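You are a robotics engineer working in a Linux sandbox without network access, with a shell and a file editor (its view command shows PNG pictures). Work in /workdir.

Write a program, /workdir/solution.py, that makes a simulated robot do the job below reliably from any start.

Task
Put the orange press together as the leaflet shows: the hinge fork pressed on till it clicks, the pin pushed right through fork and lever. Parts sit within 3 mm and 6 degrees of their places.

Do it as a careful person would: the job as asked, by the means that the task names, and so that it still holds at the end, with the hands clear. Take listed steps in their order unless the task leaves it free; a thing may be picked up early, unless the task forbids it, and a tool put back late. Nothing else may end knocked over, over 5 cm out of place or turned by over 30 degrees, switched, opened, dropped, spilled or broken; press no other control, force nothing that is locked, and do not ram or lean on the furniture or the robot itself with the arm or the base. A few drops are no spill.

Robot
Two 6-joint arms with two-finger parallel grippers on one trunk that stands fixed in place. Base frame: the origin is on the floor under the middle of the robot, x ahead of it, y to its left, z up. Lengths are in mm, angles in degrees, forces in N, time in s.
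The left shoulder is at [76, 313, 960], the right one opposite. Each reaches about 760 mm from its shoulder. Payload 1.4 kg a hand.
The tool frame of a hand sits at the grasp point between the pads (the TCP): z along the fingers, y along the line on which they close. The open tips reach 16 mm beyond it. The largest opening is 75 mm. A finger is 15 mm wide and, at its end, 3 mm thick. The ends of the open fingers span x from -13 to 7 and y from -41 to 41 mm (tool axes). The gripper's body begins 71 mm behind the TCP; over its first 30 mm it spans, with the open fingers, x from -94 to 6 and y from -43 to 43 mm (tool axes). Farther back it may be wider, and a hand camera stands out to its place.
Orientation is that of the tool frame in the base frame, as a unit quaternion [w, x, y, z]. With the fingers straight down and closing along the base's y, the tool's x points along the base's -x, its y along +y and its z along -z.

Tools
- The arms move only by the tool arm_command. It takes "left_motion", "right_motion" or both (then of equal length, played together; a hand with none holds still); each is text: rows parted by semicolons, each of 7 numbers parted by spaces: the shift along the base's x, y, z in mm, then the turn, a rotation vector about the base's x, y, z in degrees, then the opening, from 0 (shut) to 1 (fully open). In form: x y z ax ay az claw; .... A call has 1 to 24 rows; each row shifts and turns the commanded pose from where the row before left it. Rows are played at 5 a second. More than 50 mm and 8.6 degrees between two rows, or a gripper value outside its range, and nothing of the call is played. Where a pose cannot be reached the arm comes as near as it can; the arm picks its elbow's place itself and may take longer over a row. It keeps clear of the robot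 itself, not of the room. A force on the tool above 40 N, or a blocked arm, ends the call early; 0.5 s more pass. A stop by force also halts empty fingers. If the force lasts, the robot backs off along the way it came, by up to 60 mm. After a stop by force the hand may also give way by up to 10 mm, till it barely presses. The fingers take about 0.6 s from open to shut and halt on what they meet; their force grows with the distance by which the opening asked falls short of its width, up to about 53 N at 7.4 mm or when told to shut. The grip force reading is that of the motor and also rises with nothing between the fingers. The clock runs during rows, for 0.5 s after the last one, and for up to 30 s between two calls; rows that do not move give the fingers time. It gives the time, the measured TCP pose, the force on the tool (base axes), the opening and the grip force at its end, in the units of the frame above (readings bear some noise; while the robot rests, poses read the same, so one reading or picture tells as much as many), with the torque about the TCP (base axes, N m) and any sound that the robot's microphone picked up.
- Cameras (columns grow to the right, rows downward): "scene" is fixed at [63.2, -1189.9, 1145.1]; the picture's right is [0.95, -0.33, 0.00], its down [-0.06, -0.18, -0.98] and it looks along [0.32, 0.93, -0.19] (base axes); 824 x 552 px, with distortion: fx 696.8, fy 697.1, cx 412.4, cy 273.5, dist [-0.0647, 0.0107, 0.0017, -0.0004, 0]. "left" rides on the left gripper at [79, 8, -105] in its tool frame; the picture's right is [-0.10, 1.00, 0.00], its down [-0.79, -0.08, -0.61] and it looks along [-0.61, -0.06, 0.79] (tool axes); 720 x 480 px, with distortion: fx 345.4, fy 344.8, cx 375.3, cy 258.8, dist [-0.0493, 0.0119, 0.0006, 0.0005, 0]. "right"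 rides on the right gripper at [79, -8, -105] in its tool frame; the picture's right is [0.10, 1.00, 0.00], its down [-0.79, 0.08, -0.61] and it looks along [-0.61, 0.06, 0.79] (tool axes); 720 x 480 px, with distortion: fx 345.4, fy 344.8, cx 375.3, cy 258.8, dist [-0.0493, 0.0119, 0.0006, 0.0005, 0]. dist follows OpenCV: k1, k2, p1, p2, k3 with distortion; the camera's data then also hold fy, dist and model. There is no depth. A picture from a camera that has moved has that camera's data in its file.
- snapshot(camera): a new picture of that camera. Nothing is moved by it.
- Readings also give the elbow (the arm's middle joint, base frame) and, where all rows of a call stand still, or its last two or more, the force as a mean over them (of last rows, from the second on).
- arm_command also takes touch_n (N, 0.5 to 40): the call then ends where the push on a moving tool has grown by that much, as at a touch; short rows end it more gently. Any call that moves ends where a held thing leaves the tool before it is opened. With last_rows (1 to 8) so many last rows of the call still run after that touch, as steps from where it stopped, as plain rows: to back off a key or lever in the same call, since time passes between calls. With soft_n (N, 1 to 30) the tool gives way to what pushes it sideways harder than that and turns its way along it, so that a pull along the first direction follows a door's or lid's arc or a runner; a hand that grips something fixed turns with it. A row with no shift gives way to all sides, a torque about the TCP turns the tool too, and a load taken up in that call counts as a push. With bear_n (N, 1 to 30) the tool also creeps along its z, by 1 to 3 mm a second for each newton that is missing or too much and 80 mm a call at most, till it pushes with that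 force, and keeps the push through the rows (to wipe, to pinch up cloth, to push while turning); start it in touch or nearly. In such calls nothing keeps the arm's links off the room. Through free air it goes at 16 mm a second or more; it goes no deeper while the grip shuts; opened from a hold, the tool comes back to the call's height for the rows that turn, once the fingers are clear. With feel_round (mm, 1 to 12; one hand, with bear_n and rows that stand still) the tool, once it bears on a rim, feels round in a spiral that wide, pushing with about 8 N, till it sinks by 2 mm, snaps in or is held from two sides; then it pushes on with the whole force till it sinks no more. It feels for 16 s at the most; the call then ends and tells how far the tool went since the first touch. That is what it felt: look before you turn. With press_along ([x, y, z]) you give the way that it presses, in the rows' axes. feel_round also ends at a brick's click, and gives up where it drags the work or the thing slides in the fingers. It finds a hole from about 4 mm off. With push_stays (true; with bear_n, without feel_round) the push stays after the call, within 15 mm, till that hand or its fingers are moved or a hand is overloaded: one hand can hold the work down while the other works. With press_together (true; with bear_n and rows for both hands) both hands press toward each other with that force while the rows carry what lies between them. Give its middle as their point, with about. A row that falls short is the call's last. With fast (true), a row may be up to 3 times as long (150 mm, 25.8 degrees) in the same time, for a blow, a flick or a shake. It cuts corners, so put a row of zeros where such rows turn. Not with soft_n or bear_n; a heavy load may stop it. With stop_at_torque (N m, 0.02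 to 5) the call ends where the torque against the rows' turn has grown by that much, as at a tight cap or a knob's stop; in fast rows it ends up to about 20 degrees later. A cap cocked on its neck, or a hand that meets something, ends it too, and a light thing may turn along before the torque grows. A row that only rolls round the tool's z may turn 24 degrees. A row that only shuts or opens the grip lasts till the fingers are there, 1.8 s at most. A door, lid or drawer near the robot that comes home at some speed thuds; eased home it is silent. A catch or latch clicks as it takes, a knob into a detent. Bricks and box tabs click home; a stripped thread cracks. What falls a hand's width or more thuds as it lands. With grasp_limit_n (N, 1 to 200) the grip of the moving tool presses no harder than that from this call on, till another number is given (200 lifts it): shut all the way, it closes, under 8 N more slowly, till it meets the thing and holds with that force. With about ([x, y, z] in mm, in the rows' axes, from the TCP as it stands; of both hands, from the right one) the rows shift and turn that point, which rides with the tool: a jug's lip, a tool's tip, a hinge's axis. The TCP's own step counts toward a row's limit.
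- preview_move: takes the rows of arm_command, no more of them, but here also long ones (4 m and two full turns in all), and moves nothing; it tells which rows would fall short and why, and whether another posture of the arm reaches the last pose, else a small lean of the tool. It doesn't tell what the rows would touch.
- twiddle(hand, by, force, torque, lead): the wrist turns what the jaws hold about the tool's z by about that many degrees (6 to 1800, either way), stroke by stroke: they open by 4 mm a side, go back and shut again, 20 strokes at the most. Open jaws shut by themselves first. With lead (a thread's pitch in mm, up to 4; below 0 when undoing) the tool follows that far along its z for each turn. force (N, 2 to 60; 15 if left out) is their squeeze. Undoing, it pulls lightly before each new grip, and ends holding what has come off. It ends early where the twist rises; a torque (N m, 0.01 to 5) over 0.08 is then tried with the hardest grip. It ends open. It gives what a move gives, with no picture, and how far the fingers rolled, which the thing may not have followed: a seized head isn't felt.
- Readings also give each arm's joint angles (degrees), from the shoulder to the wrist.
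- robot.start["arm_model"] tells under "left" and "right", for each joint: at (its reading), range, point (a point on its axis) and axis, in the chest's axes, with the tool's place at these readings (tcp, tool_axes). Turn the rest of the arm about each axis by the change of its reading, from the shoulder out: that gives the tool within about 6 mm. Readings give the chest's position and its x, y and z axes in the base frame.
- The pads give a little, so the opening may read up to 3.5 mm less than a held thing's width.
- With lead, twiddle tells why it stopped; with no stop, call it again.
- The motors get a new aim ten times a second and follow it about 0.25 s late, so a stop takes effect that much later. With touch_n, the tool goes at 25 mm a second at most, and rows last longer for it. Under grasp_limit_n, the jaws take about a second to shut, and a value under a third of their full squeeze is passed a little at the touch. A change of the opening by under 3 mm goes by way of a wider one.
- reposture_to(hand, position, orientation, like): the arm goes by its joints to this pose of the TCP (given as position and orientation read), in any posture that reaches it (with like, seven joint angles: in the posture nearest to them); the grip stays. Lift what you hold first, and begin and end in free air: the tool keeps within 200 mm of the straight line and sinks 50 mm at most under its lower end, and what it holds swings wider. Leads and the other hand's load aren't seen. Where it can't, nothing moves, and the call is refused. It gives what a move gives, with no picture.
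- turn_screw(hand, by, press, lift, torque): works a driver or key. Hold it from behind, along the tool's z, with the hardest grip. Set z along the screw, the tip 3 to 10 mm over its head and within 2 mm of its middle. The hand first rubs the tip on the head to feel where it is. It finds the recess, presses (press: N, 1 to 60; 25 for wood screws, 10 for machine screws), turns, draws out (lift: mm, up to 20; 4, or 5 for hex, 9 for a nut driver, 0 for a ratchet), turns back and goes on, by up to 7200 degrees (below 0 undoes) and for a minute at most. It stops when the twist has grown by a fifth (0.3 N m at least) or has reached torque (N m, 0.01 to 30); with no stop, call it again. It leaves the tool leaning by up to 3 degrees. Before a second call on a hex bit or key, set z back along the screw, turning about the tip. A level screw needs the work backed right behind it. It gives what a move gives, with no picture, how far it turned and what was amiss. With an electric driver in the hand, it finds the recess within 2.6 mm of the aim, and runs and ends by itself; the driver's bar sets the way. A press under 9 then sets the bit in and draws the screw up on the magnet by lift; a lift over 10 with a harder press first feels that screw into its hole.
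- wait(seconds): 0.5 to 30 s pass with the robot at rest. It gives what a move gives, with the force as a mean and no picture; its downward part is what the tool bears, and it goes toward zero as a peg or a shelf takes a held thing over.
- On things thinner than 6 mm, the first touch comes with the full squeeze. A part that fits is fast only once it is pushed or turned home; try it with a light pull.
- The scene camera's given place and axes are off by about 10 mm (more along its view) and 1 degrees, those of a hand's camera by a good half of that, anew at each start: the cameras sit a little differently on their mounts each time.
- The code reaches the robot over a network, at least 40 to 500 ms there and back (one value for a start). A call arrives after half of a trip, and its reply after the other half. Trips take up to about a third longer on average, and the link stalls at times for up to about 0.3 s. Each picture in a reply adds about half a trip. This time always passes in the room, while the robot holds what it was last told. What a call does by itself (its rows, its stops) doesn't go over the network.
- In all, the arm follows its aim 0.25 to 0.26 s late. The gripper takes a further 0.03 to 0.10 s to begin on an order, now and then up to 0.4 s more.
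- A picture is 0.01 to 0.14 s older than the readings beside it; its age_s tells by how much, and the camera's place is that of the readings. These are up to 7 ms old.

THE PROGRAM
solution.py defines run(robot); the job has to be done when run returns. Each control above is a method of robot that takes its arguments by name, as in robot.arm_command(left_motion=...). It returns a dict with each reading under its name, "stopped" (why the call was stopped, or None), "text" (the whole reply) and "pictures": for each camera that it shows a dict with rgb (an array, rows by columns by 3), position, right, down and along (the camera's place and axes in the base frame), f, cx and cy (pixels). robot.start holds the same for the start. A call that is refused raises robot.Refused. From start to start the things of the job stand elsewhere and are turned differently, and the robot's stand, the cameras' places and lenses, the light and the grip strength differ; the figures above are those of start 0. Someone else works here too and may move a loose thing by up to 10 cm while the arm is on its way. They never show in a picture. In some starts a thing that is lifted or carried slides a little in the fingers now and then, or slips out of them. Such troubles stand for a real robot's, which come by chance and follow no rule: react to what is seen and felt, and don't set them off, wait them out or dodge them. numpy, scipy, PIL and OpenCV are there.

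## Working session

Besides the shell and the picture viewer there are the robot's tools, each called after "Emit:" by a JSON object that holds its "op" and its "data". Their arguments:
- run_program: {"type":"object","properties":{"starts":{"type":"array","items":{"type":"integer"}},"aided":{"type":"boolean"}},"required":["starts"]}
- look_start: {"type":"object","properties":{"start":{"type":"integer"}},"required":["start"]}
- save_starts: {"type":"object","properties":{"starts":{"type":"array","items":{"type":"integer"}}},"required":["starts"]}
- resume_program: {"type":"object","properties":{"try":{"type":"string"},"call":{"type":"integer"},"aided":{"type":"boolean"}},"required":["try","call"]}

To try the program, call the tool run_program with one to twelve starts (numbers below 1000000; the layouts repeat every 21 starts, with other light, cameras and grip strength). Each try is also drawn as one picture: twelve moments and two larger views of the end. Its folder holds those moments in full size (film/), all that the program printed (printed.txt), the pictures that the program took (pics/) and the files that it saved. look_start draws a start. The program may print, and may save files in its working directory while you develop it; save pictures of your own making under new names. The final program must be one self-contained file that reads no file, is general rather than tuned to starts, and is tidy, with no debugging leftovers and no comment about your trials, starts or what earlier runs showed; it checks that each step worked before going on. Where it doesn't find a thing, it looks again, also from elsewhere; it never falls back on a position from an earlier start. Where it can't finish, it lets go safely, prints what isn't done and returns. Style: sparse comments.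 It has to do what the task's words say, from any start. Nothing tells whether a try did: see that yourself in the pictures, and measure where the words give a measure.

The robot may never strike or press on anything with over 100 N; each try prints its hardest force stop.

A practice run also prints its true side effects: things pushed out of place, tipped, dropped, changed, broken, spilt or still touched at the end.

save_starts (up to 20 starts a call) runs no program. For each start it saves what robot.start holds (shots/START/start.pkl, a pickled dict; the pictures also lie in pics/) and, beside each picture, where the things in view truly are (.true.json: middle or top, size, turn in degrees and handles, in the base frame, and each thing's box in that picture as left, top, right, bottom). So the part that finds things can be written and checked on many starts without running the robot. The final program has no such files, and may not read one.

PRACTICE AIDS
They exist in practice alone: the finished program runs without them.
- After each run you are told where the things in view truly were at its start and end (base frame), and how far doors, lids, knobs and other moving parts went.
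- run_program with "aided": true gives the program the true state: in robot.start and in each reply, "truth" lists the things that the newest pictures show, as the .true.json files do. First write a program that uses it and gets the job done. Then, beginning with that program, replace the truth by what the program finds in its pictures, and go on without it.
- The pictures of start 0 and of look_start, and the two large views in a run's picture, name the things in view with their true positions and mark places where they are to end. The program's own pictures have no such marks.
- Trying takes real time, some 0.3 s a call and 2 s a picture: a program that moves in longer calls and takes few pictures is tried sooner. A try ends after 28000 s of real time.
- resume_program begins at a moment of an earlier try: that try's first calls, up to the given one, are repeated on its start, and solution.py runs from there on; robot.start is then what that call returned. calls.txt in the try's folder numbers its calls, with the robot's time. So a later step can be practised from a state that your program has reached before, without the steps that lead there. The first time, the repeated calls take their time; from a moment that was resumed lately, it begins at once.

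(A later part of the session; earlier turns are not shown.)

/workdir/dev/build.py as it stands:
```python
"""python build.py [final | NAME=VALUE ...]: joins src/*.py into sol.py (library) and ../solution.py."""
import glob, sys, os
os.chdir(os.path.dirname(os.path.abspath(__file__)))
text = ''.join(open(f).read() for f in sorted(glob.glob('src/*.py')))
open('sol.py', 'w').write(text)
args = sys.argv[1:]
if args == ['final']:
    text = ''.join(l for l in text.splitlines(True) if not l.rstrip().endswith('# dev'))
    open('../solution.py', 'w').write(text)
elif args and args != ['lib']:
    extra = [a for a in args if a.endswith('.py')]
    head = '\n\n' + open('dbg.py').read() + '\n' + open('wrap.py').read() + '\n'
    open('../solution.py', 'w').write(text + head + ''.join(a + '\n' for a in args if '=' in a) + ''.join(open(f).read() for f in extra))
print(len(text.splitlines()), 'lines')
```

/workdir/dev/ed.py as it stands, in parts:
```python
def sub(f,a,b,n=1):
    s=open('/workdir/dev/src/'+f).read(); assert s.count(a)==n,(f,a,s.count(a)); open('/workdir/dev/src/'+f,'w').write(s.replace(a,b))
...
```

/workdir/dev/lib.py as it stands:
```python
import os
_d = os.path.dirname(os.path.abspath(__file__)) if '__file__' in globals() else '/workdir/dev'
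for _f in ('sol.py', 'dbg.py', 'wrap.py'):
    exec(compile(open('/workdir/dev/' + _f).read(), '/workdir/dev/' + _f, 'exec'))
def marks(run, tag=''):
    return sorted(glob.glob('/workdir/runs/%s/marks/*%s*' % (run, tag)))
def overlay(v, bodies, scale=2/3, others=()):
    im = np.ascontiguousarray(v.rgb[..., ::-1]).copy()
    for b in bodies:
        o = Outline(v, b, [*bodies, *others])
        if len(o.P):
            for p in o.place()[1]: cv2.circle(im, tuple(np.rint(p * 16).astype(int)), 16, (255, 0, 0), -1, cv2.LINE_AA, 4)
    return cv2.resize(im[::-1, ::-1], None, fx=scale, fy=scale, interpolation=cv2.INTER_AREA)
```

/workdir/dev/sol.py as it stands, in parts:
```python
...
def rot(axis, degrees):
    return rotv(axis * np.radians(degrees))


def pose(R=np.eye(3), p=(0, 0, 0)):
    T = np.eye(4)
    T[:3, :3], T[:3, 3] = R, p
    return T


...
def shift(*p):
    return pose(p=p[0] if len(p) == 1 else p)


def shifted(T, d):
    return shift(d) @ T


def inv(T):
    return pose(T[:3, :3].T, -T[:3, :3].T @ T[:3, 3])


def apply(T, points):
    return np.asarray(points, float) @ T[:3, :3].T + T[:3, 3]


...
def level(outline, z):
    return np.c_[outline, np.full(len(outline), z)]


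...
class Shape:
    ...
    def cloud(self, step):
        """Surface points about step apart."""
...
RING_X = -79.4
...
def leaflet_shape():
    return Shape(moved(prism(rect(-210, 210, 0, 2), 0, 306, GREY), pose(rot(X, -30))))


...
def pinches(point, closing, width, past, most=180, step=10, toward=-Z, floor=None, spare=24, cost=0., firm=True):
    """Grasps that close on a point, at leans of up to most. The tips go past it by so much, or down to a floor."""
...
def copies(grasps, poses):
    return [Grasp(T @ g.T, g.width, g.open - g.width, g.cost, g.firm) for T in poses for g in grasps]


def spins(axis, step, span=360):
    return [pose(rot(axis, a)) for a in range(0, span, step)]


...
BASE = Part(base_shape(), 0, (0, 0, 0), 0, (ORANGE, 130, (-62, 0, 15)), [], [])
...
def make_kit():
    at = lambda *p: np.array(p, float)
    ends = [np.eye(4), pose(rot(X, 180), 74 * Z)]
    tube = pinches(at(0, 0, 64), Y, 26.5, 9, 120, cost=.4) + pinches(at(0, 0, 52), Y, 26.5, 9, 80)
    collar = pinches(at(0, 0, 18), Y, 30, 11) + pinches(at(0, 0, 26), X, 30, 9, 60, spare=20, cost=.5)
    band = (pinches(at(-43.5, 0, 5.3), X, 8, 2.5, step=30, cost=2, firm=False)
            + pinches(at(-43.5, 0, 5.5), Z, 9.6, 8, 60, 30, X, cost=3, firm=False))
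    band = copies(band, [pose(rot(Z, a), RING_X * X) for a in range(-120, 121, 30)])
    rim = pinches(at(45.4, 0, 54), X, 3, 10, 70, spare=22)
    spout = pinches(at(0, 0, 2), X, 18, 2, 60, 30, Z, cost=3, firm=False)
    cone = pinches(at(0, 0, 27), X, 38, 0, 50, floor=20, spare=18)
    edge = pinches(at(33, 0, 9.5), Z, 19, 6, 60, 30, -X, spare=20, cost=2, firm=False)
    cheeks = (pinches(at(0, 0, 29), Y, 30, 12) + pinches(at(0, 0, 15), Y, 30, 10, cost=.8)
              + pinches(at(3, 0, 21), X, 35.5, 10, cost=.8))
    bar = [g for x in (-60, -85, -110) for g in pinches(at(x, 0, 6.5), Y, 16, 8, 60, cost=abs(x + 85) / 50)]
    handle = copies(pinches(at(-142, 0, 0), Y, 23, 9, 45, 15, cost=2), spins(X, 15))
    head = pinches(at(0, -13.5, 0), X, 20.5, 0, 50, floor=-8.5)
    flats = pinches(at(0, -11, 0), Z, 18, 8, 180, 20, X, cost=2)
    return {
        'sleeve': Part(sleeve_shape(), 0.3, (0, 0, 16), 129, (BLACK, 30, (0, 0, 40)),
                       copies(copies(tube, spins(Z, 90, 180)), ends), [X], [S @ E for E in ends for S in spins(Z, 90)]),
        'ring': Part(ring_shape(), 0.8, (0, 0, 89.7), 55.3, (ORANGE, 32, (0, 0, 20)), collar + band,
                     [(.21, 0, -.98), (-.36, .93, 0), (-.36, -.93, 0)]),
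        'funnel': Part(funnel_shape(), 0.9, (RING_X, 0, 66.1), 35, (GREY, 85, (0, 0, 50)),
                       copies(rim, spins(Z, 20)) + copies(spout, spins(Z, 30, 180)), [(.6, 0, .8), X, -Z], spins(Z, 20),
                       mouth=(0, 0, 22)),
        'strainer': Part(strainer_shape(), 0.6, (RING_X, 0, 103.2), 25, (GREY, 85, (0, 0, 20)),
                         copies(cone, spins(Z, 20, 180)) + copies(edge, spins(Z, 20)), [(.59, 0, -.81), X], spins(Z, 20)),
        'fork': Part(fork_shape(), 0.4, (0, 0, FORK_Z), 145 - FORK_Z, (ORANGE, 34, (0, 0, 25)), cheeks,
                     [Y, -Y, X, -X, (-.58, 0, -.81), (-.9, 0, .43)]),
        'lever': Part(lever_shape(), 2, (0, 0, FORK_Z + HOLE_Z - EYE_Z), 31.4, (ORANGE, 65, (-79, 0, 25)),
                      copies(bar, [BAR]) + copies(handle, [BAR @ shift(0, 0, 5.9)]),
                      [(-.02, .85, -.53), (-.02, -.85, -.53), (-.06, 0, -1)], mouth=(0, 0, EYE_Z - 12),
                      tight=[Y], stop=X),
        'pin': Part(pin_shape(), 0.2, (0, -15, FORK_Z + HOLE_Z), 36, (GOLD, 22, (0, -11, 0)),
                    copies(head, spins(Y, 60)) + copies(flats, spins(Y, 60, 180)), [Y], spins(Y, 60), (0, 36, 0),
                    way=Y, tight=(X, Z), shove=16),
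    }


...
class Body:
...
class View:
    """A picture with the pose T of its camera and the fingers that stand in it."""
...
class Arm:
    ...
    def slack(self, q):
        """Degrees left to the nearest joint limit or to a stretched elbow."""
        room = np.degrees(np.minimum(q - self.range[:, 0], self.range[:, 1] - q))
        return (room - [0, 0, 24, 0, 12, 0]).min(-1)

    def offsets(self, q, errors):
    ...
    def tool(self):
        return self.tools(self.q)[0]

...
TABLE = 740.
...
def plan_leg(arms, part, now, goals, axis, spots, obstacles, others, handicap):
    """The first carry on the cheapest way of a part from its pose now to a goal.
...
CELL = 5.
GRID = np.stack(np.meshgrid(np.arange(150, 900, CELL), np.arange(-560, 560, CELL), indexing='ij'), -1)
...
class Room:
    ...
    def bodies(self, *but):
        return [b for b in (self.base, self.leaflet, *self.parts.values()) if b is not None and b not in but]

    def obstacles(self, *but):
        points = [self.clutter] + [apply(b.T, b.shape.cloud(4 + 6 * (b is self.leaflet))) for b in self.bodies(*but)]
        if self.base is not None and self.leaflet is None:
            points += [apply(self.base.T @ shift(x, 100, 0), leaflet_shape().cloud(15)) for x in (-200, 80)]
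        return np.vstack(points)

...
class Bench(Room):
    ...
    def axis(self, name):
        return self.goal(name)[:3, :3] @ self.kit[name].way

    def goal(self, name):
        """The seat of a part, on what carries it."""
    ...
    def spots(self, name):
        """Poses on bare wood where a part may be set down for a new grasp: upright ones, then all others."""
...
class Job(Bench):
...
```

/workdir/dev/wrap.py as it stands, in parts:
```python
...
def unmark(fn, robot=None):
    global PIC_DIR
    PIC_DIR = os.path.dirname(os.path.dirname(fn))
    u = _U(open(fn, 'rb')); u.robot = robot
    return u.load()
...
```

```bash
cd /workdir/dev; cat ed.py; cat > p1.py <<'E'
from ed import *
sub('c_kit', """    band = copies(band, [pose(rot(Z, a), RING_X * X) for a in range(-120, 121, 30)])
""", """    far = [g for g in pinches(at(-43.5, 0, 5.3), X, 8, 0, 50, 5, floor=.5, cost=2.5, firm=False) if g.T[2, 2] > -.8]
    band, far = [copies(g, [pose(rot(Z, a), RING_X * X) for a in range(-120, 121, step)]) for g, step in ((band, 30), (far, 15))]
""")
sub('c_kit', "collar + band,", "collar + band + far,")
sub('c_kit', """    flats = pinches(""", """    shaft = pinches(at(0, 16, 0), X, 7.7, 0, 50, floor=-8.5, cost=3, firm=False)
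    flats = pinches(""")
sub('c_kit', "copies(head, spins(Y, 60))", "copies(head + shaft, spins(Y, 60))")
sub('e_arm', """        room = np.degrees(np.minimum(q - self.range[:, 0], self.range[:, 1] - q))
        return (room - [0, 0, 24, 0, 12, 0]).min(-1)
""", """        low, high = np.degrees(q - self.range[:, 0]), np.degrees(self.range[:, 1] - q)
        return np.minimum(low - [0, 0, 24, 0, 12, 0], high - [0, 0, 12, 0, 12, 0]).min(-1)
""")
E
python p1.py; python build.py lib; python t8.py | cut -c1-200 | grep -v "^left\|^right"; cat > t9.py <<'E'
exec(open('lib.py').read())
ims=[]
for r in ('020_start46','020_start56','020_start27','020_start22'):
    job=unmark(marks(r,'plan_sleeve')[0])
    im=np.dstack([job.bare*200]*3).astype(np.uint8)
    for b in job.bodies():
        c=np.rint((apply(b.T,b.shape.cloud(4))[:,:2]-GRID[0,0])/CELL).astype(int)
        c=c[(c>=0).all(1)&(c<im.shape[:2]).all(1)]
        im[c[:,0],c[:,1]]=(0,100,255)
    P=apply(inv(job.base.T),level(GRID[job.bare],740))
    print(r,job.base.T[:3,3],np.percentile(P,[.2,99.8],axis=0))
    ims.append(cv2.resize(im[::-1,::-1],None,fx=2,fy=2,interpolation=cv2.INTER_NEAREST))
cv2.imwrite('/tmp/a.png',np.vstack([np.hstack(ims[:2]),np.hstack(ims[2:])]))
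E
python t9.py
```

```text
def sub(f,a,b,n=1):
    s=open('/workdir/dev/src/'+f).read(); assert s.count(a)==n,(f,a,s.count(a)); open('/workdir/dev/src/'+f,'w').write(s.replace(a,b))
def cut(f,a,b,new):
    """Replaces from a up to (not including) b; b None = the end."""
    s=open('/workdir/dev/src/'+f).read(); assert s.count(a)==1,(f,a,s.count(a)); i=s.index(a); j=len(s) if b is None else s.index(b,i+1)
    open('/workdir/dev/src/'+f,'w').write(s[:i]+new+s[j:])
1966 lines
020_start46 None t 1 iters 0 start cells 0 0 left 0 goal cells 12 left 12 stations 2
[-0.9 -0.9  0.6  0.2 -1.6  0.7]
020_start56 (7.7566, 2) t 4 iters 49 start cells 10 6 left 3 goal cells 246 left 237 stations 581
[-1.2 -0.4  0.3  2.1  1.5 -1.1]
020_start46 [563.6 -10.8 740. ] [[-566.3 -410.4    0. ]
 [ 548.9  332.4    0. ]]
020_start56 [ 385.6 -205.7  740. ] [[-829.4 -638.6    0. ]
 [ 384.   323.9    0. ]]
020_start27 [617.9 -85.  740. ] [[-644.2 -487.3    0. ]
 [ 470.6  288.8    0. ]]
020_start22 [468.9 -98.6 740. ] [[-650.5 -251.7    0. ]
 [ 451.   340.9    0. ]]Traceback (most recent call last):
  File "/workdir/dev/p1.py", line 2, in <module>
    sub('c_kit', """    band = copies(band, [pose(rot(Z, a), RING_X * X) for a in range(-120, 121, 30)])
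    ~~~^^^^^^^^^^^^^^^^^^^^^^^^^^^^^^^^^^^^^^^^^^^^^^^^^^^^^^^^^^^^^^^^^^^^^^^^^^^^^^^^^^^^^^^^^^^^^^^^^
    """, """    far = [g for g in pinches(at(-43.5, 0, 5.3), X, 8, 0, 50, 5, floor=.5, cost=2.5, firm=False) if g.T[2, 2] > -.8]
    ^^^^^^^^^^^^^^^^^^^^^^^^^^^^^^^^^^^^^^^^^^^^^^^^^^^^^^^^^^^^^^^^^^^^^^^^^^^^^^^^^^^^^^^^^^^^^^^^^^^^^^^^^^^^^^^^^^^^^^^^^^^^
        band, far = [copies(g, [pose(rot(Z, a), RING_X * X) for a in range(-120, 121, step)]) for g, step in ((band, 30), (far, 15))]
        ^^^^^^^^^^^^^^^^^^^^^^^^^^^^^^^^^^^^^^^^^^^^^^^^^^^^^^^^^^^^^^^^^^^^^^^^^^^^^^^^^^^^^^^^^^^^^^^^^^^^^^^^^^^^^^^^^^^^^^^^^^^^^
    """)
    ^^^^
  File "/workdir/dev/ed.py", line 2, in sub
    s=open('/workdir/dev/src/'+f).read(); assert s.count(a)==n,(f,a,s.count(a)); open('/workdir/dev/src/'+f,'w').write(s.replace(a,b))
      ~~~~^^^^^^^^^^^^^^^^^^^^^^^
FileNotFoundError: [Errno 2] No such file or directory: '/workdir/dev/src/c_kit'
```

View /tmp/a.png

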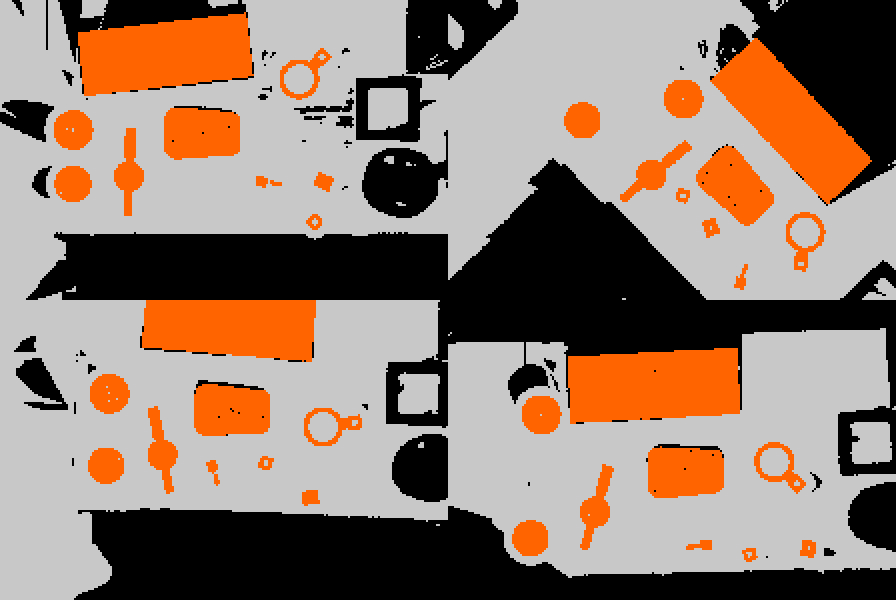

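```bash
cd /workdir/dev; cat > ed.py <<'E'
def _p(f): return '/workdir/dev/src/'+f+('' if f.endswith('.py') else '.py')
def sub(f,a,b,n=1):
    s=open(_p(f)).read(); assert s.count(a)==n,(f,a,s.count(a)); open(_p(f),'w').write(s.replace(a,b))
def cut(f,a,b,new):
    """Replaces from a up to (not including) b; b None = the end."""
    s=open(_p(f)).read(); assert s.count(a)==1,(f,a,s.count(a)); i=s.index(a); j=len(s) if b is None else s.index(b,i+1)
    open(_p(f),'w').write(s[:i]+new+s[j:])
E
python p1.py; python build.py lib; python t8.py | cut -c1-200 | grep -v "^left"
cat > tplan.py <<'E'
exec(open('/workdir/dev/lib.py').read())
import sys,json,pickle
NAMES={'column sleeve':'sleeve','ring bracket':'ring','juice funnel':'funnel','cone strainer':'strainer','press lever':'lever','hinge pin':'pin','hinge fork':'fork'}
def truth(k,kit):
    th={}
    for f in glob.glob(f'/workdir/shots/{k}/pics/*.true.json'):
        for t in json.load(open(f))['things']: th[t['name']]=t
    out={}
    for n,m in NAMES.items():
        if n not in th: continue
        t=th[n]; out[m]=pose(rot(Z,t['yaw']),t['centre'])@shift(-kit[m].shape.middle)
        out[m][2,3]=TABLE+kit[m].rests[0][2,3]
    if k==14: base=pose(rot(Z,-135),(437,-150,740))
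    else:
        g=np.array(th['clay griddle']['centre']); base=pose(rot(Z,-90),(g[0]+125,g[1]+482,740))
    return out,base@shift(62.5,0,0)
KIT=make_kit()
def fake(k):
    class R: start=pickle.load(open(f'/workdir/shots/{k}/start.pkl','rb'))
    job=Job(R); job.kit=KIT
    for a in job.arms: a.view=View(R.start['pictures'][a.side],a.tool@a.mount)
    T,base=truth(k,KIT)
    job.base=Body(BASE.shape,base); job.leaflet=Body(leaflet_shape(),base@shift(-62,125,0)); job.floor=TABLE
    P=apply(inv(base),np.dstack([GRID,np.full(GRID.shape[:2],740.)]))
    job.bare=(P[...,1]>-250)&(P[...,1]<300)&(P[...,0]<330)
    job.parts={n:Body(KIT[n].shape,T[n],KIT[n].rests[0]) for n in T}
    return job
def plan(job,name):
    part,body=job.kit[name],job.parts[name]
    return plan_leg(job.arms,part,body.T,[job.goal(name)@S for S in part.alike],job.axis(name),job.spots(name),job.obstacles(body),job.bodies(body),lambda arm:0)
if __name__=='__main__':
  moved_n=int(sys.argv[1]); rng=np.random.default_rng(0)
  for k in map(int,sys.argv[2:]):
    job=fake(k); line=f'{k} {job.base.T[:2,3]}'
    for n,p in KIT.items():
        if n in job.parts:
            body=job.parts[n]; T0=body.T
            t=time.time(); leg=plan(job,n)
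            line+=f' | {n[:3]} '+('NONE' if leg is None else f'{leg.arm.side[0]} h{leg.hops} c{leg.cost:.0f} {time.time()-t:.0f}s')
            tree=cKDTree(job.obstacles(body)); bad=[]
            for a in np.arange(moved_n)*360/max(moved_n,1):
                body.T=shifted(T0,rot(Z,a)@X*70); c=apply(body.T,p.shape.cloud(8))
                if tree.query(c)[0].min()<15 or apply(inv(job.base.T),c)[:,1].min()<-250: continue
                if plan(job,n) is None: bad.append(int(a))
            if bad: line+=f' BAD{bad}@{apply(T0,p.shape.middle)[:2]}'
        else: line+=f' | {n} -'
        job.parts[n]=Body(p.shape,job.goal(n)); job.seated.append(n)
    print(line,flush=True)
E
(python tplan.py 0 0 1 2 3 4 5 6 7 8 9 10 > /tmp/p1.txt 2>&1 &) ; python tplan.py 0 11 12 13 14 15 16 17 18 19 20 > /tmp/p2.txt 2>&1; sleep 20; cat /tmp/p1.txt /tmp/p2.txt
```

```text
1968 lines
020_start46 (12.659095, 2) t 3 iters 24 start cells 0 23 left 21 goal cells 12 left 12 stations 122
right [ 700.8 -145.5  755.4] [ 0.7 -0.2 -0.6] [ 19.6  78.7  39.1  16.5 118.1  23.5] [13.1 13.1 11.3 32.1] [-3.9 21.1 40.  39.1] [-3.9 18.4 40.  31. ]
right [ 690.5 -146.8  755.9] [ 0.7 -0.  -0.7] [ 17.   73.6  47.2  14.  104.4  11.7] [21.2 20.9 19.1 38.1] [ 0.4 25.4 40.  40. ] [ 0.4 18.2 40.  33.2]
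right [ 689.1 -146.7  755.3] [ 0.8 -0.  -0.6] [ 17.4  69.7  58.7   1.4 105.7  10.9] [32.7 32.8 31.9 48.4] [-3.9 21.1 40.  39.2] [-3.9 18.3 40.  31.1]
right [ 680.8 -150.3  756.3] [ 0.6  0.1 -0.8] [14.6 73.5 45.  20.  92.3 -0.8] [19.  18.1 15.6 35.1] [ 0.3 25.3 40.  40. ] [ 0.3 17.7 40.  35.2]
right [ 679.5 -150.6  755.8] [ 0.7  0.2 -0.7] [14.6 68.5 58.1  6.8 92.3 -0.9] [32.1 31.9 30.5 46.9] [ 0.3 25.3 40.  40. ] [ 0.3 17.7 40.  33.2]
right [ 678.1 -151.   755.2] [ 0.7  0.2 -0.6] [14.6 65.6 67.7 -4.9 92.2 -0.9] [41.7 41.8 41.1 56.3] [-3.8 21.2 40.  37.2] [-3.8 17.7 40.  31. ]
right [ 671.  -156.6  756.3] [ 0.6  0.3 -0.8] [ 12.3  70.8  50.2  18.7  81.3 -14.3] [24.2 23.4 21.2 38. ] [ 0.2 25.2 40.  40. ] [ 0.2 18.2 40.  35.2]
right [ 669.8 -157.2  755.8] [ 0.6  0.3 -0.7] [ 11.8  66.6  61.7   6.5  79.8 -13.7] [35.7 35.4 34.1 48.8] [ 0.2 25.2 40.  40. ] [ 0.2 18.2 40.  33.3]
right [ 668.6 -157.9  755.2] [ 0.7  0.4 -0.6] [ 11.3  64.1  70.4  -4.7  78.4 -12.9] [44.4 44.5 43.7 57.7] [-3.6 21.4 40.  30.9] [-3.6 18.2 40.  31. ]
right [ 663.2 -165.1  756.2] [ 0.5  0.4 -0.8] [  9.7  71.6  47.8  24.4  70.9 -28.9] [21.8 20.9 18.3 33.7] [ 0.2 25.2 40.  40. ] [ 0.2 18.2 40.  35.1]
right [ 662.2 -166.1  755.8] [ 0.5  0.5 -0.7] [  8.9  67.6  58.7  13.   68.  -27.9] [32.7 32.3 30.7 43.9] [ 0.2 25.2 40.  37. ] [ 0.2 18.3 40.  33.2]
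right [ 661.2 -167.   755.2] [ 0.6  0.5 -0.6] [  8.   65.2  67.    2.5  65.2 -26.5] [41.  40.9 40.  49.6] [-3.3 21.7 40.  24.5] [-3.3 18.3 40.  31. ]
right [ 657.9 -175.4  756.2] [ 0.3  0.5 -0.8] [  7.3  77.6  34.5  39.1  61.9 -45.5] [ 8.5  6.6  1.5 19.4] [ 0.2 25.2 40.  37.2] [ 0.2 18.  40.  35.2]
right [ 657.2 -176.6  755.8] [ 0.4  0.6 -0.7] [  6.1  72.7  46.7  28.1  57.8 -44.5] [20.7 19.9 17.6 29.8] [ 0.2 14.1 38.6 22. ] [ 0.2 18.  40.  33.2]
right [ 656.5 -177.8  755.2] [ 0.4  0.7 -0.6] [  4.9  69.9  55.2  18.6  53.7 -43. ] [29.2 28.9 27.5 37.8] [-3.   4.4 26.3  6.9] [-3. 18. 40. 31.]
right [ 660.1 -212.1  755.3] [ 0.5 -0.6 -0.6] [ 17.8  75.9  42.   32.9 134.9  51.5] [16.  15.5 13.2 23.4] [-4.  21.  40.  39.1] [-4.  18.3 40.  31.1]
right [ 661.1 -213.1  756. ] [ 0.5 -0.5 -0.7] [ 16.5  80.   31.   42.7 130.4  52.6] [ 5.   3.3 -2.4 14.5] [ 0.6 25.6 40.  40. ] [ 0.6 18.3 40.  33.3]
right [ 667.1 -221.6  755.4] [ 0.7 -0.4 -0.6] [ 15.   67.2  61.9   9.7 125.1  32.6] [35.9 35.7 34.6 39.2] [-3.9 21.1 40.  39.1] [-3.9 18.  40.  31.1]
right [ 668.2 -222.3  756. ] [ 0.6 -0.4 -0.7] [ 14.   69.8  53.5  19.9 121.6  34.2] [27.5 26.9 25.1 37.8] [ 0.7 25.7 40.  40. ] [ 0.7 18.  40.  33.3]
right [ 669.4 -223.   756.5] [ 0.6 -0.3 -0.8] [ 12.9  74.2  42.1  31.1 118.1  35.3] [16.1 14.9 11.7 27.5] [ 0.7 25.7 40.  40. ] [ 0.7 18.  40.  35.2]
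right [ 676.2 -229.   755.5] [ 0.7 -0.2 -0.6] [ 11.8  64.5  69.2  -1.8 112.6  17.6] [43.2 43.2 42.4 52.1] [-3.8 21.2 40.  39.3] [-3.8 18.  40.  31. ]
right [ 677.5 -229.3  756.1] [ 0.7 -0.2 -0.7] [ 11.1  66.9  60.7   9.2 110.5  18.8] [34.7 34.3 32.9 47. ] [ 0.7 25.7 40.  40. ] [ 0.7 18.  40.  33.3]
right [ 678.8 -229.7  756.6] [ 0.6 -0.2 -0.8] [ 10.5  71.   49.5  21.1 108.4  19.7] [23.5 22.6 20.3 36.4] [ 0.7 25.7 40.  40. ] [ 0.7 17.9 40.  35.2]
[-0.9 -0.9  0.6  0.2 -1.6  0.7]
020_start56 (5.118212, 2) t 5 iters 77 start cells 15 23 left 24 goal cells 258 left 248 stations 581
right [ 195.3 -175.7  755.4] [-0.7  0.2 -0.6] [ 16.5  55.3 113.2  55.1  64.5  23.1] [32.9 29.4 24.7 20.5] [-47.3 -48.  -47.7 -43.7] [-14.9  10.1  10.1  28.2]
right [ 194.1 -175.4  756.8] [-0.6  0.2 -0.8] [ 18.3  45.8 121.8  45.5  67.5  28.3] [41.2 38.1 32.4 29.6] [-44.6 -45.1 -49.5 -51.8] [ 2.3 10.  10.  36.8]
right [ 192.7 -175.   757.6] [-0.5  0.1 -0.9] [ 20.9  36.5 130.1  36.3  71.2  33.6] [32.9 32.9 33.7 37.9] [-27.2 -30.5 -29.  -49.5] [ 2.7 10.  10.  30.5]
right [ 191.1 -174.5  758. ] [-0.3  0.1 -0.9] [ 24.4  27.7 138.1  27.7  75.7  39.2] [24.9 25.5 27.1 30. ] [-5.9 -6.   4.8 -8.9] [ 3.1 10.3 10.3 24.2]
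right [ 189.5 -174.   757.8] [-0.2  0.  -1. ] [ 29.   19.6 145.5  19.8  81.3  45.1] [17.5 18.7 21.  22.2] [ 2.2 11.  11.  18.1] [ 2.2 11.  11.  18.1]
right [ 186.2 -173.1  757.1] [-0. -0. -1.] [  59.1    7.9  158.5   12.4   88.3 -104.5] [4.5 6.3 9.6 9.6] [-25.7  -6.8   0.    0. ] [-25.7  -6.8   0.    0. ]
right [ 188.1 -173.6  757.1] [-0. -0. -1.] [ 35.   12.6 152.1  12.8  88.3  51.4] [10.9 12.5 15.4 15.4] [-11.5   6.8   8.2   8.4] [-11.5   6.8   8.2   8.4]
right [ 186.7 -173.2  758.2] [ 0.2 -0.1 -1. ] [ 42.6   6.7 157.6   7.7  96.8  58.5] [ 5.4  7.4 10.7 10. ] [-26.   -1.8   0.    0. ] [-26.   -1.8   0.    0. ]
right [ 181.6 -171.7  757.7] [ 0.5 -0.1 -0.9] [ 87.6  23.7 158.1   4.2 117.  -73.9] [4.9 5.2 6.8 8.8] [-40.  -36.9 -21.  -21. ] [-40.  -36.9 -21.  -21. ]
right [ 180.1 -171.3  756.8] [ 0.6 -0.2 -0.8] [ 94.6  33.5 153.6   7.3 125.  -63.5] [ 9.4  8.8  9.2 13.2] [-52.  -40.  -25.2 -32.6] [-52.  -40.  -25.2 -32.6]
right [ 178.9 -171.   755.5] [ 0.7 -0.2 -0.6] [ 99.7  44.1 147.4  13.6 131.7 -52.9] [15.6 14.1 13.3 19.5] [-52. -52. -40. -52.] [-52. -52. -40. -52.]
right [ 223.6 -184.   755.3] [-0.7  0.2 -0.6] [ 13.7  58.1 105.5  60.8  66.5  21. ] [27.2 24.  19.6 15.2] [-46.3 -47.6 -48.1 -37.4] [-15.   10.   40.   28.1]
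right [ 222.5 -183.7  756.6] [-0.6  0.2 -0.8] [ 15.2  48.7 114.5  50.8  69.3  25.6] [37.2 33.2 28.  24.9] [-53.2 -51.9 -53.4 -41.5] [ 2.2 17.8 40.  39.2]
right [ 221.  -183.2  757.5] [-0.5  0.1 -0.9] [ 17.4  39.5 123.4  41.   72.6  30.3] [39.6 39.7 36.  34.1] [-50.8 -52.4 -47.8 -52. ] [ 2.6 17.9 40.  40. ]
right [ 219.4 -182.8  757.8] [-0.3  0.1 -0.9] [ 20.3  30.8 131.9  31.6  76.8  35.2] [31.1 31.7 33.2 36.3] [-36.9 -36.8 -19.5 -28.3] [ 3.  16.9 40.  40. ]
[-1.2 -0.4  0.3  2.1  1.5 -1.1]
0 [615.  -60.5] | sle r h1 c3 1s | rin r h1 c3 1s | fun l h1 c1 1s | str l h1 c2 3s | for r h1 c4 0s | lev l h1 c6 1s | pin r h1 c2 0s
1 [ 465.  -110.5] | sle r h1 c2 2s | rin r h1 c1 1s | fun l h1 c0 0s | str l h1 c1 2s | for r h1 c3 0s | lev l h2 c7 4s | pin r h1 c2 0s
2 [ 565.  -110.5] | sle r h1 c2 1s | rin r h2 c7 2s | fun l h1 c1 0s | str l h1 c2 2s | for r h2 c7 2s | lev r h1 c6 0s | pin r h1 c2 0s
3 [ 465.  -110.5] | sle r h1 c2 1s | rin r h1 c3 0s | fun l h1 c0 0s | str l h1 c1 1s | for r h1 c2 0s | lev r h1 c1 0s | pin r h2 c7 3s
4 [565.  -10.5] | sle r h1 c3 1s | rin r h2 c12 2s | fun l h1 c0 0s | str l h1 c1 2s | for r h2 c8 1s | lev l h1 c4 0s | pin l h1 c2 0s
5 [ 565.  -110.5] | sle r h1 c2 1s | rin r h2 c8 2s | fun l h1 c1 0s | str l h1 c2 1s | for r h1 c3 0s | lev r h1 c6 0s | pin r h2 c7 2s
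6 [615.  -60.5] | sle r h1 c3 0s | rin r h1 c3 0s | fun l h1 c1 0s | str l h1 c2 2s | for r h1 c4 0s | lev l h1 c4 0s | pin l h2 c8 2s
7 [565.  -60.5] | sle r h1 c3 1s | rin r h2 c8 2s | fun l h1 c0 0s | str l h1 c1 1s | for r h1 c3 0s | lev l h1 c4 0s | pin l h1 c5 0s
11 [615.  -60.5] | sle r h1 c3 1s | rin r h1 c3 1s | fun l h1 c1 1s | str l h1 c2 3s | for r h2 c9 1s | lev l h1 c4 0s | pin r h1 c3 0s
12 [565.  -10.5] | sle r h1 c3 1s | rin r h2 c8 2s | fun l h1 c0 1s | str l h1 c1 2s | for r h1 c3 0s | lev l h1 c3 0s | pin r h1 c3 0s
13 [565.  -10.5] | sle r h1 c3 1s | rin r h2 c12 2s | fun l h1 c0 0s | str l h1 c1 2s | for r h2 c8 1s | lev l h1 c5 0s | pin r h1 c3 0s
14 [ 392.8 -194.2] | sle r h1 c1 2s | rin r h1 c2 1s | fun l h1 c1 0s | str l h1 c1 2s | for r h1 c3 1s | lev r h1 c4 0s | pin r h2 c6 3s
15 [515.  -60.5] | sle r h1 c2 1s | rin r h1 c3 0s | fun l h1 c1 0s | str l h1 c1 2s | for r h1 c2 0s | lev r h1 c2 0s | pin l h1 c2 0s
Traceback (most recent call last):
  File "/workdir/dev/tplan.py", line 34, in <module>
    job=fake(k); line=f'{k} {job.base.T[:2,3]}'
  File "/workdir/dev/tplan.py", line 22, in fake
    T,base=truth(k,KIT)
           ~~~~~^^^^^^^
  File "/workdir/dev/tplan.py", line 15, in truth
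    g=np.array(th['clay griddle']['centre']); base=pose(rot(Z,-90),(g[0]+125,g[1]+482,740))
               ~~^^^^^^^^^^^^^^^^
KeyError: 'clay griddle'
```

```bash
cd /workdir/dev; cat /tmp/p1.txt | tail -4; python - <<'E'
import json,glob
for k in range(21):
    th={}
    for f in glob.glob(f'/workdir/shots/{k}/pics/*.true.json'):
        for t in json.load(open(f))['things']: th[t['name']]=t
    print(k,[(n,th[n]['centre'],th[n]['yaw']) for n in ('orange press base','orange press leaflet','clay griddle') if n in th], len(th))
E
```

```text
6 [615.  -60.5] | sle r h1 c3 0s | rin r h1 c3 0s | fun l h1 c1 0s | str l h1 c2 2s | for r h1 c4 0s | lev l h1 c4 0s | pin l h2 c8 2s
7 [565.  -60.5] | sle r h1 c3 1s | rin r h2 c8 2s | fun l h1 c0 0s | str l h1 c1 1s | for r h1 c3 0s | lev l h1 c4 0s | pin l h1 c5 0s
8 [515.  -60.5] | sle r h1 c2 0s | rin r h1 c5 0s | fun l h1 c0 0s | str l h1 c1 2s | for r h1 c2 0s | lev l h1 c2 0s | pin l h1 c2 0s
9 [615.  -60.5] | sle r h1 c3 0s | rin r h2 c9 1s | fun l h1 c1 0s | str l h1 c2 2s | for r h2 c9 1s | lev l h1 c6 0s | pin r h2 c8 2s
0 [('clay griddle', [490.0, -480.0, 755.0], -70.0)] 12
1 [('orange press base', [465.0, -48.0, 812.0], -90.0), ('orange press leaflet', [699.0, 26.0, 873.0], -89.0), ('clay griddle', [340.0, -530.0, 755.0], -70.0)] 10
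2 [('clay griddle', [440.0, -530.0, 755.0], -70.0)] 13
3 [('orange press base', [465.0, -48.0, 812.0], -90.0), ('orange press leaflet', [694.0, 75.0, 873.0], -90.0), ('clay griddle', [340.0, -530.0, 755.0], -70.0)] 11
4 [('clay griddle', [440.0, -430.0, 755.0], -70.0)] 12
5 [('orange press base', [565.0, -48.0, 812.0], -90.0), ('clay griddle', [440.0, -530.0, 755.0], -70.0)] 11
6 [('clay griddle', [490.0, -480.0, 755.0], -70.0)] 11
7 [('orange press base', [565.0, 2.0, 812.0], -90.0), ('clay griddle', [440.0, -480.0, 755.0], -70.0)] 11
8 [('clay griddle', [390.0, -480.0, 755.0], -70.0)] 12
9 [('clay griddle', [490.0, -480.0, 755.0], -70.0)] 11
10 [('orange press base', [515.0, 2.0, 812.0], -90.0), ('clay griddle', [390.0, -480.0, 755.0], -70.0)] 11
11 [('orange press base', [615.0, 2.0, 812.0], -90.0), ('clay griddle', [490.0, -480.0, 755.0], -70.0)] 10
12 [('orange press base', [565.0, 52.0, 812.0], -90.0), ('clay griddle', [440.0, -430.0, 755.0], -70.0)] 11
13 [('clay griddle', [440.0, -430.0, 755.0], -70.0)] 12
14 [('orange press base', [437.0, -150.0, 812.0], -135.0), ('orange press leaflet', [617.0, -300.0, 873.0], -135.0)] 9
15 [('orange press base', [515.0, 2.0, 812.0], -90.0), ('orange press leaflet', [717.0, -77.0, 873.0], -92.0), ('clay griddle', [390.0, -480.0, 755.0], -70.0)] 10
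16 [('orange press base', [515.0, -98.0, 812.0], -90.0), ('orange press leaflet', [721.0, -60.0, 873.0], -94.0)] 9
17 [('orange press base', [465.0, 52.0, 812.0], -90.0), ('orange press leaflet', [710.0, 55.0, 873.0], -90.0), ('clay griddle', [340.0, -430.0, 755.0], -70.0)] 11
18 [('clay griddle', [440.0, -530.0, 755.0], -70.0)] 13
19 [('clay griddle', [440.0, -630.0, 755.0], -70.0)] 11
20 [('clay griddle', [490.0, -480.0, 755.0], -70.0)] 12
```

```bash
cd /workdir/dev; python - <<'E'
s=open('tplan.py').read()
s=s.replace("if k==14: base=pose(rot(Z,-135),(437,-150,740))","if 'orange press base' in th: t=th['orange press base']; base=pose(rot(Z,t['yaw']),(*t['centre'][:2],740))")
open('tplan.py','w').write(s)
E
(python tplan.py 6 0 1 2 3 4 5 6 7 8 9 10 > /tmp/p1.txt 2>&1 &) ; timeout 570 python tplan.py 6 16 17 18 19 20 11 12 13 14 15 > /tmp/p2.txt 2>&1; cat /tmp/p1.txt /tmp/p2.txt
```

```text
0 [615.  -60.5] | sle r h1 c3 1s | rin r h1 c3 1s | fun l h1 c1 1s | str l h1 c2 2s | for r h1 c4 0s | lev l h1 c6 0s | pin r h1 c2 0s
1 [ 465.  -110.5] | sle r h1 c2 2s | rin r h1 c1 1s | fun l h1 c0 0s | str l h1 c1 2s | for r h1 c3 0s | lev l h2 c7 4s | pin r h1 c2 0s
2 [ 565.  -110.5] | sle r h1 c2 1s | rin r h2 c7 3s | fun l h1 c1 0s | str l h1 c2 2s | for r h2 c7 2s | lev r h1 c6 0s | pin r h1 c2 0s
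3 [ 465.  -110.5] | sle r h1 c2 2s | rin r h1 c3 0s | fun l h1 c0 0s | str l h1 c1 1s | for r h1 c2 0s | lev r h1 c1 0s | pin r h2 c7 2s
4 [565.  -10.5] | sle r h1 c3 1s | rin r h2 c12 3s BAD[0]@[ 717. -207.] | fun l h1 c0 0s | str l h1 c1 2s | for r h2 c8 1s | lev l h1 c4 0s | pin l h1 c2 0s
5 [ 565.  -110.5] | sle r h1 c2 1s | rin r h2 c8 2s | fun l h1 c1 0s | str l h1 c2 1s | for r h1 c3 0s | lev r h1 c6 0s | pin r h2 c7 2s
6 [615.  -60.5] | sle r h1 c3 0s | rin r h1 c3 0s | fun l h1 c1 0s | str l h1 c2 2s | for r h1 c4 0s | lev l h1 c4 0s | pin l h2 c8 2s
7 [565.  -60.5] | sle r h1 c3 1s | rin r h2 c8 2s | fun l h1 c0 0s | str l h1 c1 2s | for r h1 c3 0s | lev l h1 c4 0s | pin l h1 c5 1s
8 [515.  -60.5] | sle r h1 c2 1s | rin r h1 c5 0s | fun l h1 c0 0s | str l h1 c1 3s | for r h1 c2 0s | lev l h1 c2 0s | pin l h1 c2 0s
9 [615.  -60.5] | sle r h1 c3 1s | rin r h2 c9 2s | fun l h1 c1 0s | str l h1 c2 3s | for r h2 c9 1s | lev l h1 c6 0s | pin r h2 c8 2s
16 [ 515.  -160.5] | sle r h1 c2 2s | rin r h1 c2 1s | fun l h1 c1 1s | str r h1 c2 2s | for r h1 c2 0s | lev r h1 c2 1s | pin r h2 c7 2s
17 [465.  -10.5] | sle r h1 c2 2s | rin r h1 c2 1s | fun l h1 c0 0s | str l h1 c1 2s | for r h2 c6 2s | lev l h1 c3 0s | pin r h1 c2 0s
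18 [ 565.  -110.5] | sle r h1 c2 1s | rin r h1 c2 0s | fun l h1 c1 0s | str l h1 c2 2s | for r h1 c3 0s | lev l h1 c6 0s | pin r h2 c12 4s
19 [ 565.  -210.5] | sle r h1 c2 1s | rin r h1 c2 0s | fun l h1 c4 1s BAD[0]@[740. 111.] | str r h1 c2 1s | for r h2 c7 2s | lev l h2 c9 3s | pin r h2 c8 2s
20 [615.  -60.5] | sle r h1 c3 0s | rin r h2 c9 2s | fun l h1 c1 0s BAD[0]@[738. 292.] | str l h1 c2 2s | for r h1 c4 0s | lev l h1 c4 0s | pin l h2 c8 2s
11 [615.  -60.5] | sle r h1 c3 0s | rin r h1 c3 0s | fun l h1 c1 0s | str l h1 c2 3s | for r h2 c9 1s | lev l h1 c4 0s | pin r h1 c3 0s
12 [565.  -10.5] | sle r h1 c3 1s | rin r h2 c8 2s | fun l h1 c0 0s | str l h1 c1 2s | for r h1 c3 0s | lev l h1 c3 0s | pin r h1 c3 0s
13 [565.  -10.5] | sle r h1 c3 1s | rin r h2 c12 2s | fun l h1 c0 0s | str l h1 c1 2s | for r h2 c8 2s | lev l h1 c5 0s | pin r h1 c3 0s
14 [ 392.8 -194.2] | sle r h1 c1 3s | rin r h1 c2 1s | fun l h1 c1 0s | str l h1 c1 4s | for r h1 c3 1s | lev r h1 c4 0s | pin r h2 c6 4s BAD[0, 180]@[ 212. -170.]
15 [515.  -60.5] | sle r h1 c2 1s | rin r h1 c3 0s | fun l h1 c1 1s BAD[0, 300]@[725. 224.] | str l h1 c1 3s | for r h1 c2 0s | lev r h1 c2 0s | pin l h1 c2 1s
```

```bash
cd /workdir/dev; for r in 020_start22 020_start23 020_start26 020_start27 020_start28 020_start29 019_start21 019_start24 019_start34 019_start40; do echo "== $r"; awk '/leg pin/{p=1} p' /workdir/runs/$r/log.txt | grep -E "entered|home|UNSURE|DROP|MOVED" | sed -E 's/^\[[0-9]+ [0-9]+s\] //' | cut -c1-75 | head -30; done
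```

```text
== 020_start22
entered 0 -7.2 [ 0.1  0.  -0.7] 0.4 [-1.  -1.  -1.9]
home 5 14.6 [ 0.2  0.  -1. ] 0.4 [ 0.   0.3 -0.4] 
home 5 1.7 [-0.4  0.  -2. ] 0.8 [-1.1 -1.  -0.8] 
home 10 -0.0 [-0.8  0.  -2.1] 0.7 [-2.9 -0.3  0.5] 
== 020_start23
entered 0 -0.7 [-1.4  0.   2.5] 1.4 [-3.5  0.3 -1.3]
entered 0 -6.9 [0.1 0.  0.5] 0.7 [-1.6 -0.5 -0.7]
home 5 19.1 [-0.4  0.  -0.1] 0.5 [-0.7  0.1  0.2] 
home 5 7.8 [-0.3  0.  -0.3] 0.2 [-0.7 -0.7 -1.1] 
home 5 0.1 [-0.7  0.   0.5] 1.0 [-1.3 -1.1 -0.2] 
== 020_start26
entered 0 1.0 [-4.6  0.   4.7] 2.0 [-3.2  1.3 -1. ]
entered 0 0.8 [-3.5  0.   4.5] 2.4 [-2.1  0.4  0.3]
entered 0 0.8 [-6.2  0.   6.9] 2.5 [-2.1  0.6 -0.6]
entered 0 0.2 [-3.8  0.   4.7] 2.0 [-3.2  1.  -0.6]
entered 0 -0.6 [-0.8  0.   0.3] 1.9 [-7.8  6.8  2.1]
entered 4 -1.0 [-0.9  0.   0.3] 3.0 [-9.6  7.3  3.7]
entered 7 -3.9 [-2.1  0.  -0.5] 1.3 [-8.9  7.7  4.1]
entered 0 0.3 [-2.7  0.   5.3] 2.4 [-3.5  0.9 -0.1]
entered 0 0.5 [-4.9  0.   5.2] 2.0 [-2.5  1.3  0.6]
UNSURE
entered 0 0.6 [-4.2  0.   5.3] 2.4 [-3.   1.7  0.5]
entered 0 0.6 [-2.2  0.   4.3] 1.8 [-4.1  1.3  0.2]
entered 0 1.0 [-6.2  0.   6.5] 2.5 [-2.7  1.7  0.2]
entered 0 0.4 [-3.8  0.   5.3] 2.3 [-3.   1.5 -0.5]
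entered 0 -0.8 [-0.6  0.   0.4] 2.4 [-9.6  7.   2.9]
entered 4 -1.1 [-0.7  0.   0.2] 2.7 [-8.3  6.5  3.2]
entered 7 -6.2 [-3.4  0.   0.5] 1.8 [-2.4  1.3  0.7]
PRESS MOVED? 0.5655055891568094 [ 2.7 -5.2  0.   0.   0.   7.5]
home 5 27.8 [-0.5  0.   0.5] 8.4 [-9.3  7.   3. ] 
home 10 9.6 [0.8 0.  0.6] 2.1 [ 1.2  0.1 -0.2] 
home 10 0.8 [1.2 0.  0.1] 2.2 [-6.6  5.   3.7] 
entered 0 -5.3 [-0.2  0.   0.3] 0.8 [-1.4  0.  -0.4]
home 5 27.4 [0.7 0.  0. ] 1.9 [-3.3 -1.3  1.5] 
home 10 11.9 [-0.1  0.  -1.1] 1.2 [-0.6 -0.4 -0.8] 
home 10 0.8 [-0.   0.  -0.4] 0.9 [-2.  -0.3  0.3] 
== 020_start27
entered 0 0.0 [-0.2  0.   3.9] 1.8 [-4.3 -0.2  1. ]
entered 0 -0.9 [-0.1  0.   0.9] 1.4 [-4.  -0.5  1.1]
entered 4 -15.1 [ 0.3  0.  -0.5] 0.7 [-4.4 -3.6 -0.4]
home 5 4.8 [ 0.2  0.  -0.5] 0.3 [-2.7 -0.4 -0.5] 
home 5 0.4 [0.4 0.  0.3] 1.4 [-4.6 -1.  -0.2] 
== 020_start28
DROPPED pin [ 455.7 -116.9  848.3]
entered 0 -0.5 [-0.8  0.   3.2] 1.8 [-6.6 -3.   0. ]
entered 0 -7.6 [0.6 0.  0.6] 0.3 [-1.3 -1.1 -1.1]
home 5 26.6 [-0.   0.   0.8] 2.6 [-5.1 -1.5  0.9] 
home 10 8.5 [-0.6  0.  -0.1] 1.0 [-4.8 -2.7 -1. ] 
home 10 0.0 [0.1 0.  0.7] 1.5 [-3.3 -1.  -0.1] 
== 020_start29
entered 0 -1.5 [0.1 0.  1.2] 1.5 [-1.8  0.8 -0.1]
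entered 4 -15.5 [-0.3  0.   0.6] 1.1 [ 1.7 -1.2  0.3]
home 5 3.6 [-0.4  0.   0.7] 0.5 [-2.2  1.7 -0.1] 
home 5 0.1 [-0.5  0.   1. ] 1.4 [-3.1  2.3 -0.7] 
== 019_start21
entered 0 0.1 [-0.2  0.   4.1] 1.7 [-4.4 -0.8 -0.6]
entered 0 -1.1 [0.9 0.  0.3] 1.3 [-2.7 -0.9 -0.8]
entered 4 -8.7 [0.5 0.  0. ] 1.4 [-2.  -0.1 -0.9]
home by reading 5 None (9.572227154482334, array([-0.7,  0. ,  0.4]), 2.621
home 10.6 [ 0.2  0.  -0.1] 2.2
home by reading 12 None (7.592341300695296, array([0.1, 0. , 0.2]), 3.44848
home 9.6 [0.3 0.  0.2] 3.1
home by reading 20 None (1.8842468551909093, array([0.7, 0. , 0.3]), 3.9397
home 4.9 [0.3 0.  0.9] 3.2
home by reading 30 None (-4.493120069546862, array([0.3, 0. , 0.7]), 4.5485
home 0.1 [0.1 0.  2.5] 4.3
home by reading 5 None (-0.4566172320318529, array([-2.8,  0. ,  0.8]), 0.9
home 1.0 [-0.3  0.   0.5] 0.8
== 019_start24
entered 0 -0.3 [-4.9  0.   3. ] 1.9 [-3.3  0.4 -0.8]
entered 0 -7.5 [-0.2  0.   0.2] 0.5 [-1.6  0.6  0.1]
home by reading 5 None (-1.2331916998574002, array([0.5, 0. , 1.2]), 0.1876
home 0.1 [-0.4  0.   0.3] 0.5
== 019_start34
entered 0 -2.7 [-1.2  0.   2.9] 1.2 [-2.3 -0.3 -0.9]
entered 0 -8.4 [-0.1  0.   0.9] 0.2 [-1.  -0.8  0. ]
home by reading 5 None (-3.3632470116602633, array([-0.5,  0. ,  1.2]), 0.7
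home -1.7 [0.2 0.  1.2] 0.8
== 019_start40
DROPPED pin [ 357.6 -178.7  788.4]
entered 0 -6.2 [0.1 0.  0.4] 0.8 [-0.9  0.4 -0.3]
home by reading 5 None (10.117424857192354, array([-0.8,  0. ,  0.7]), 2.61
home 10.7 [-0.4  0.   0.7] 2.8
home by reading 12 None (9.914480293020787, array([-0.8,  0. ,  0.5]), 3.73
home 10.6 [-0.3  0.   1. ] 3.7
home by reading 20 None (8.584035505622325, array([-0.3,  0. ,  0.8]), 4.80
home 10.6 [-0.4  0.   1.2] 4.0
home by reading 30 None (4.869030865671057, array([-0.7,  0. ,  0.6]), 6.29
home 10.0 [-0.5  0.   1.7] 4.4
home by reading 45 None (-10.36656573798247, array([-0.5,  0. ,  0.6]), 6.2
home -2.7 [-0.5  0.   3.4] 4.8
```

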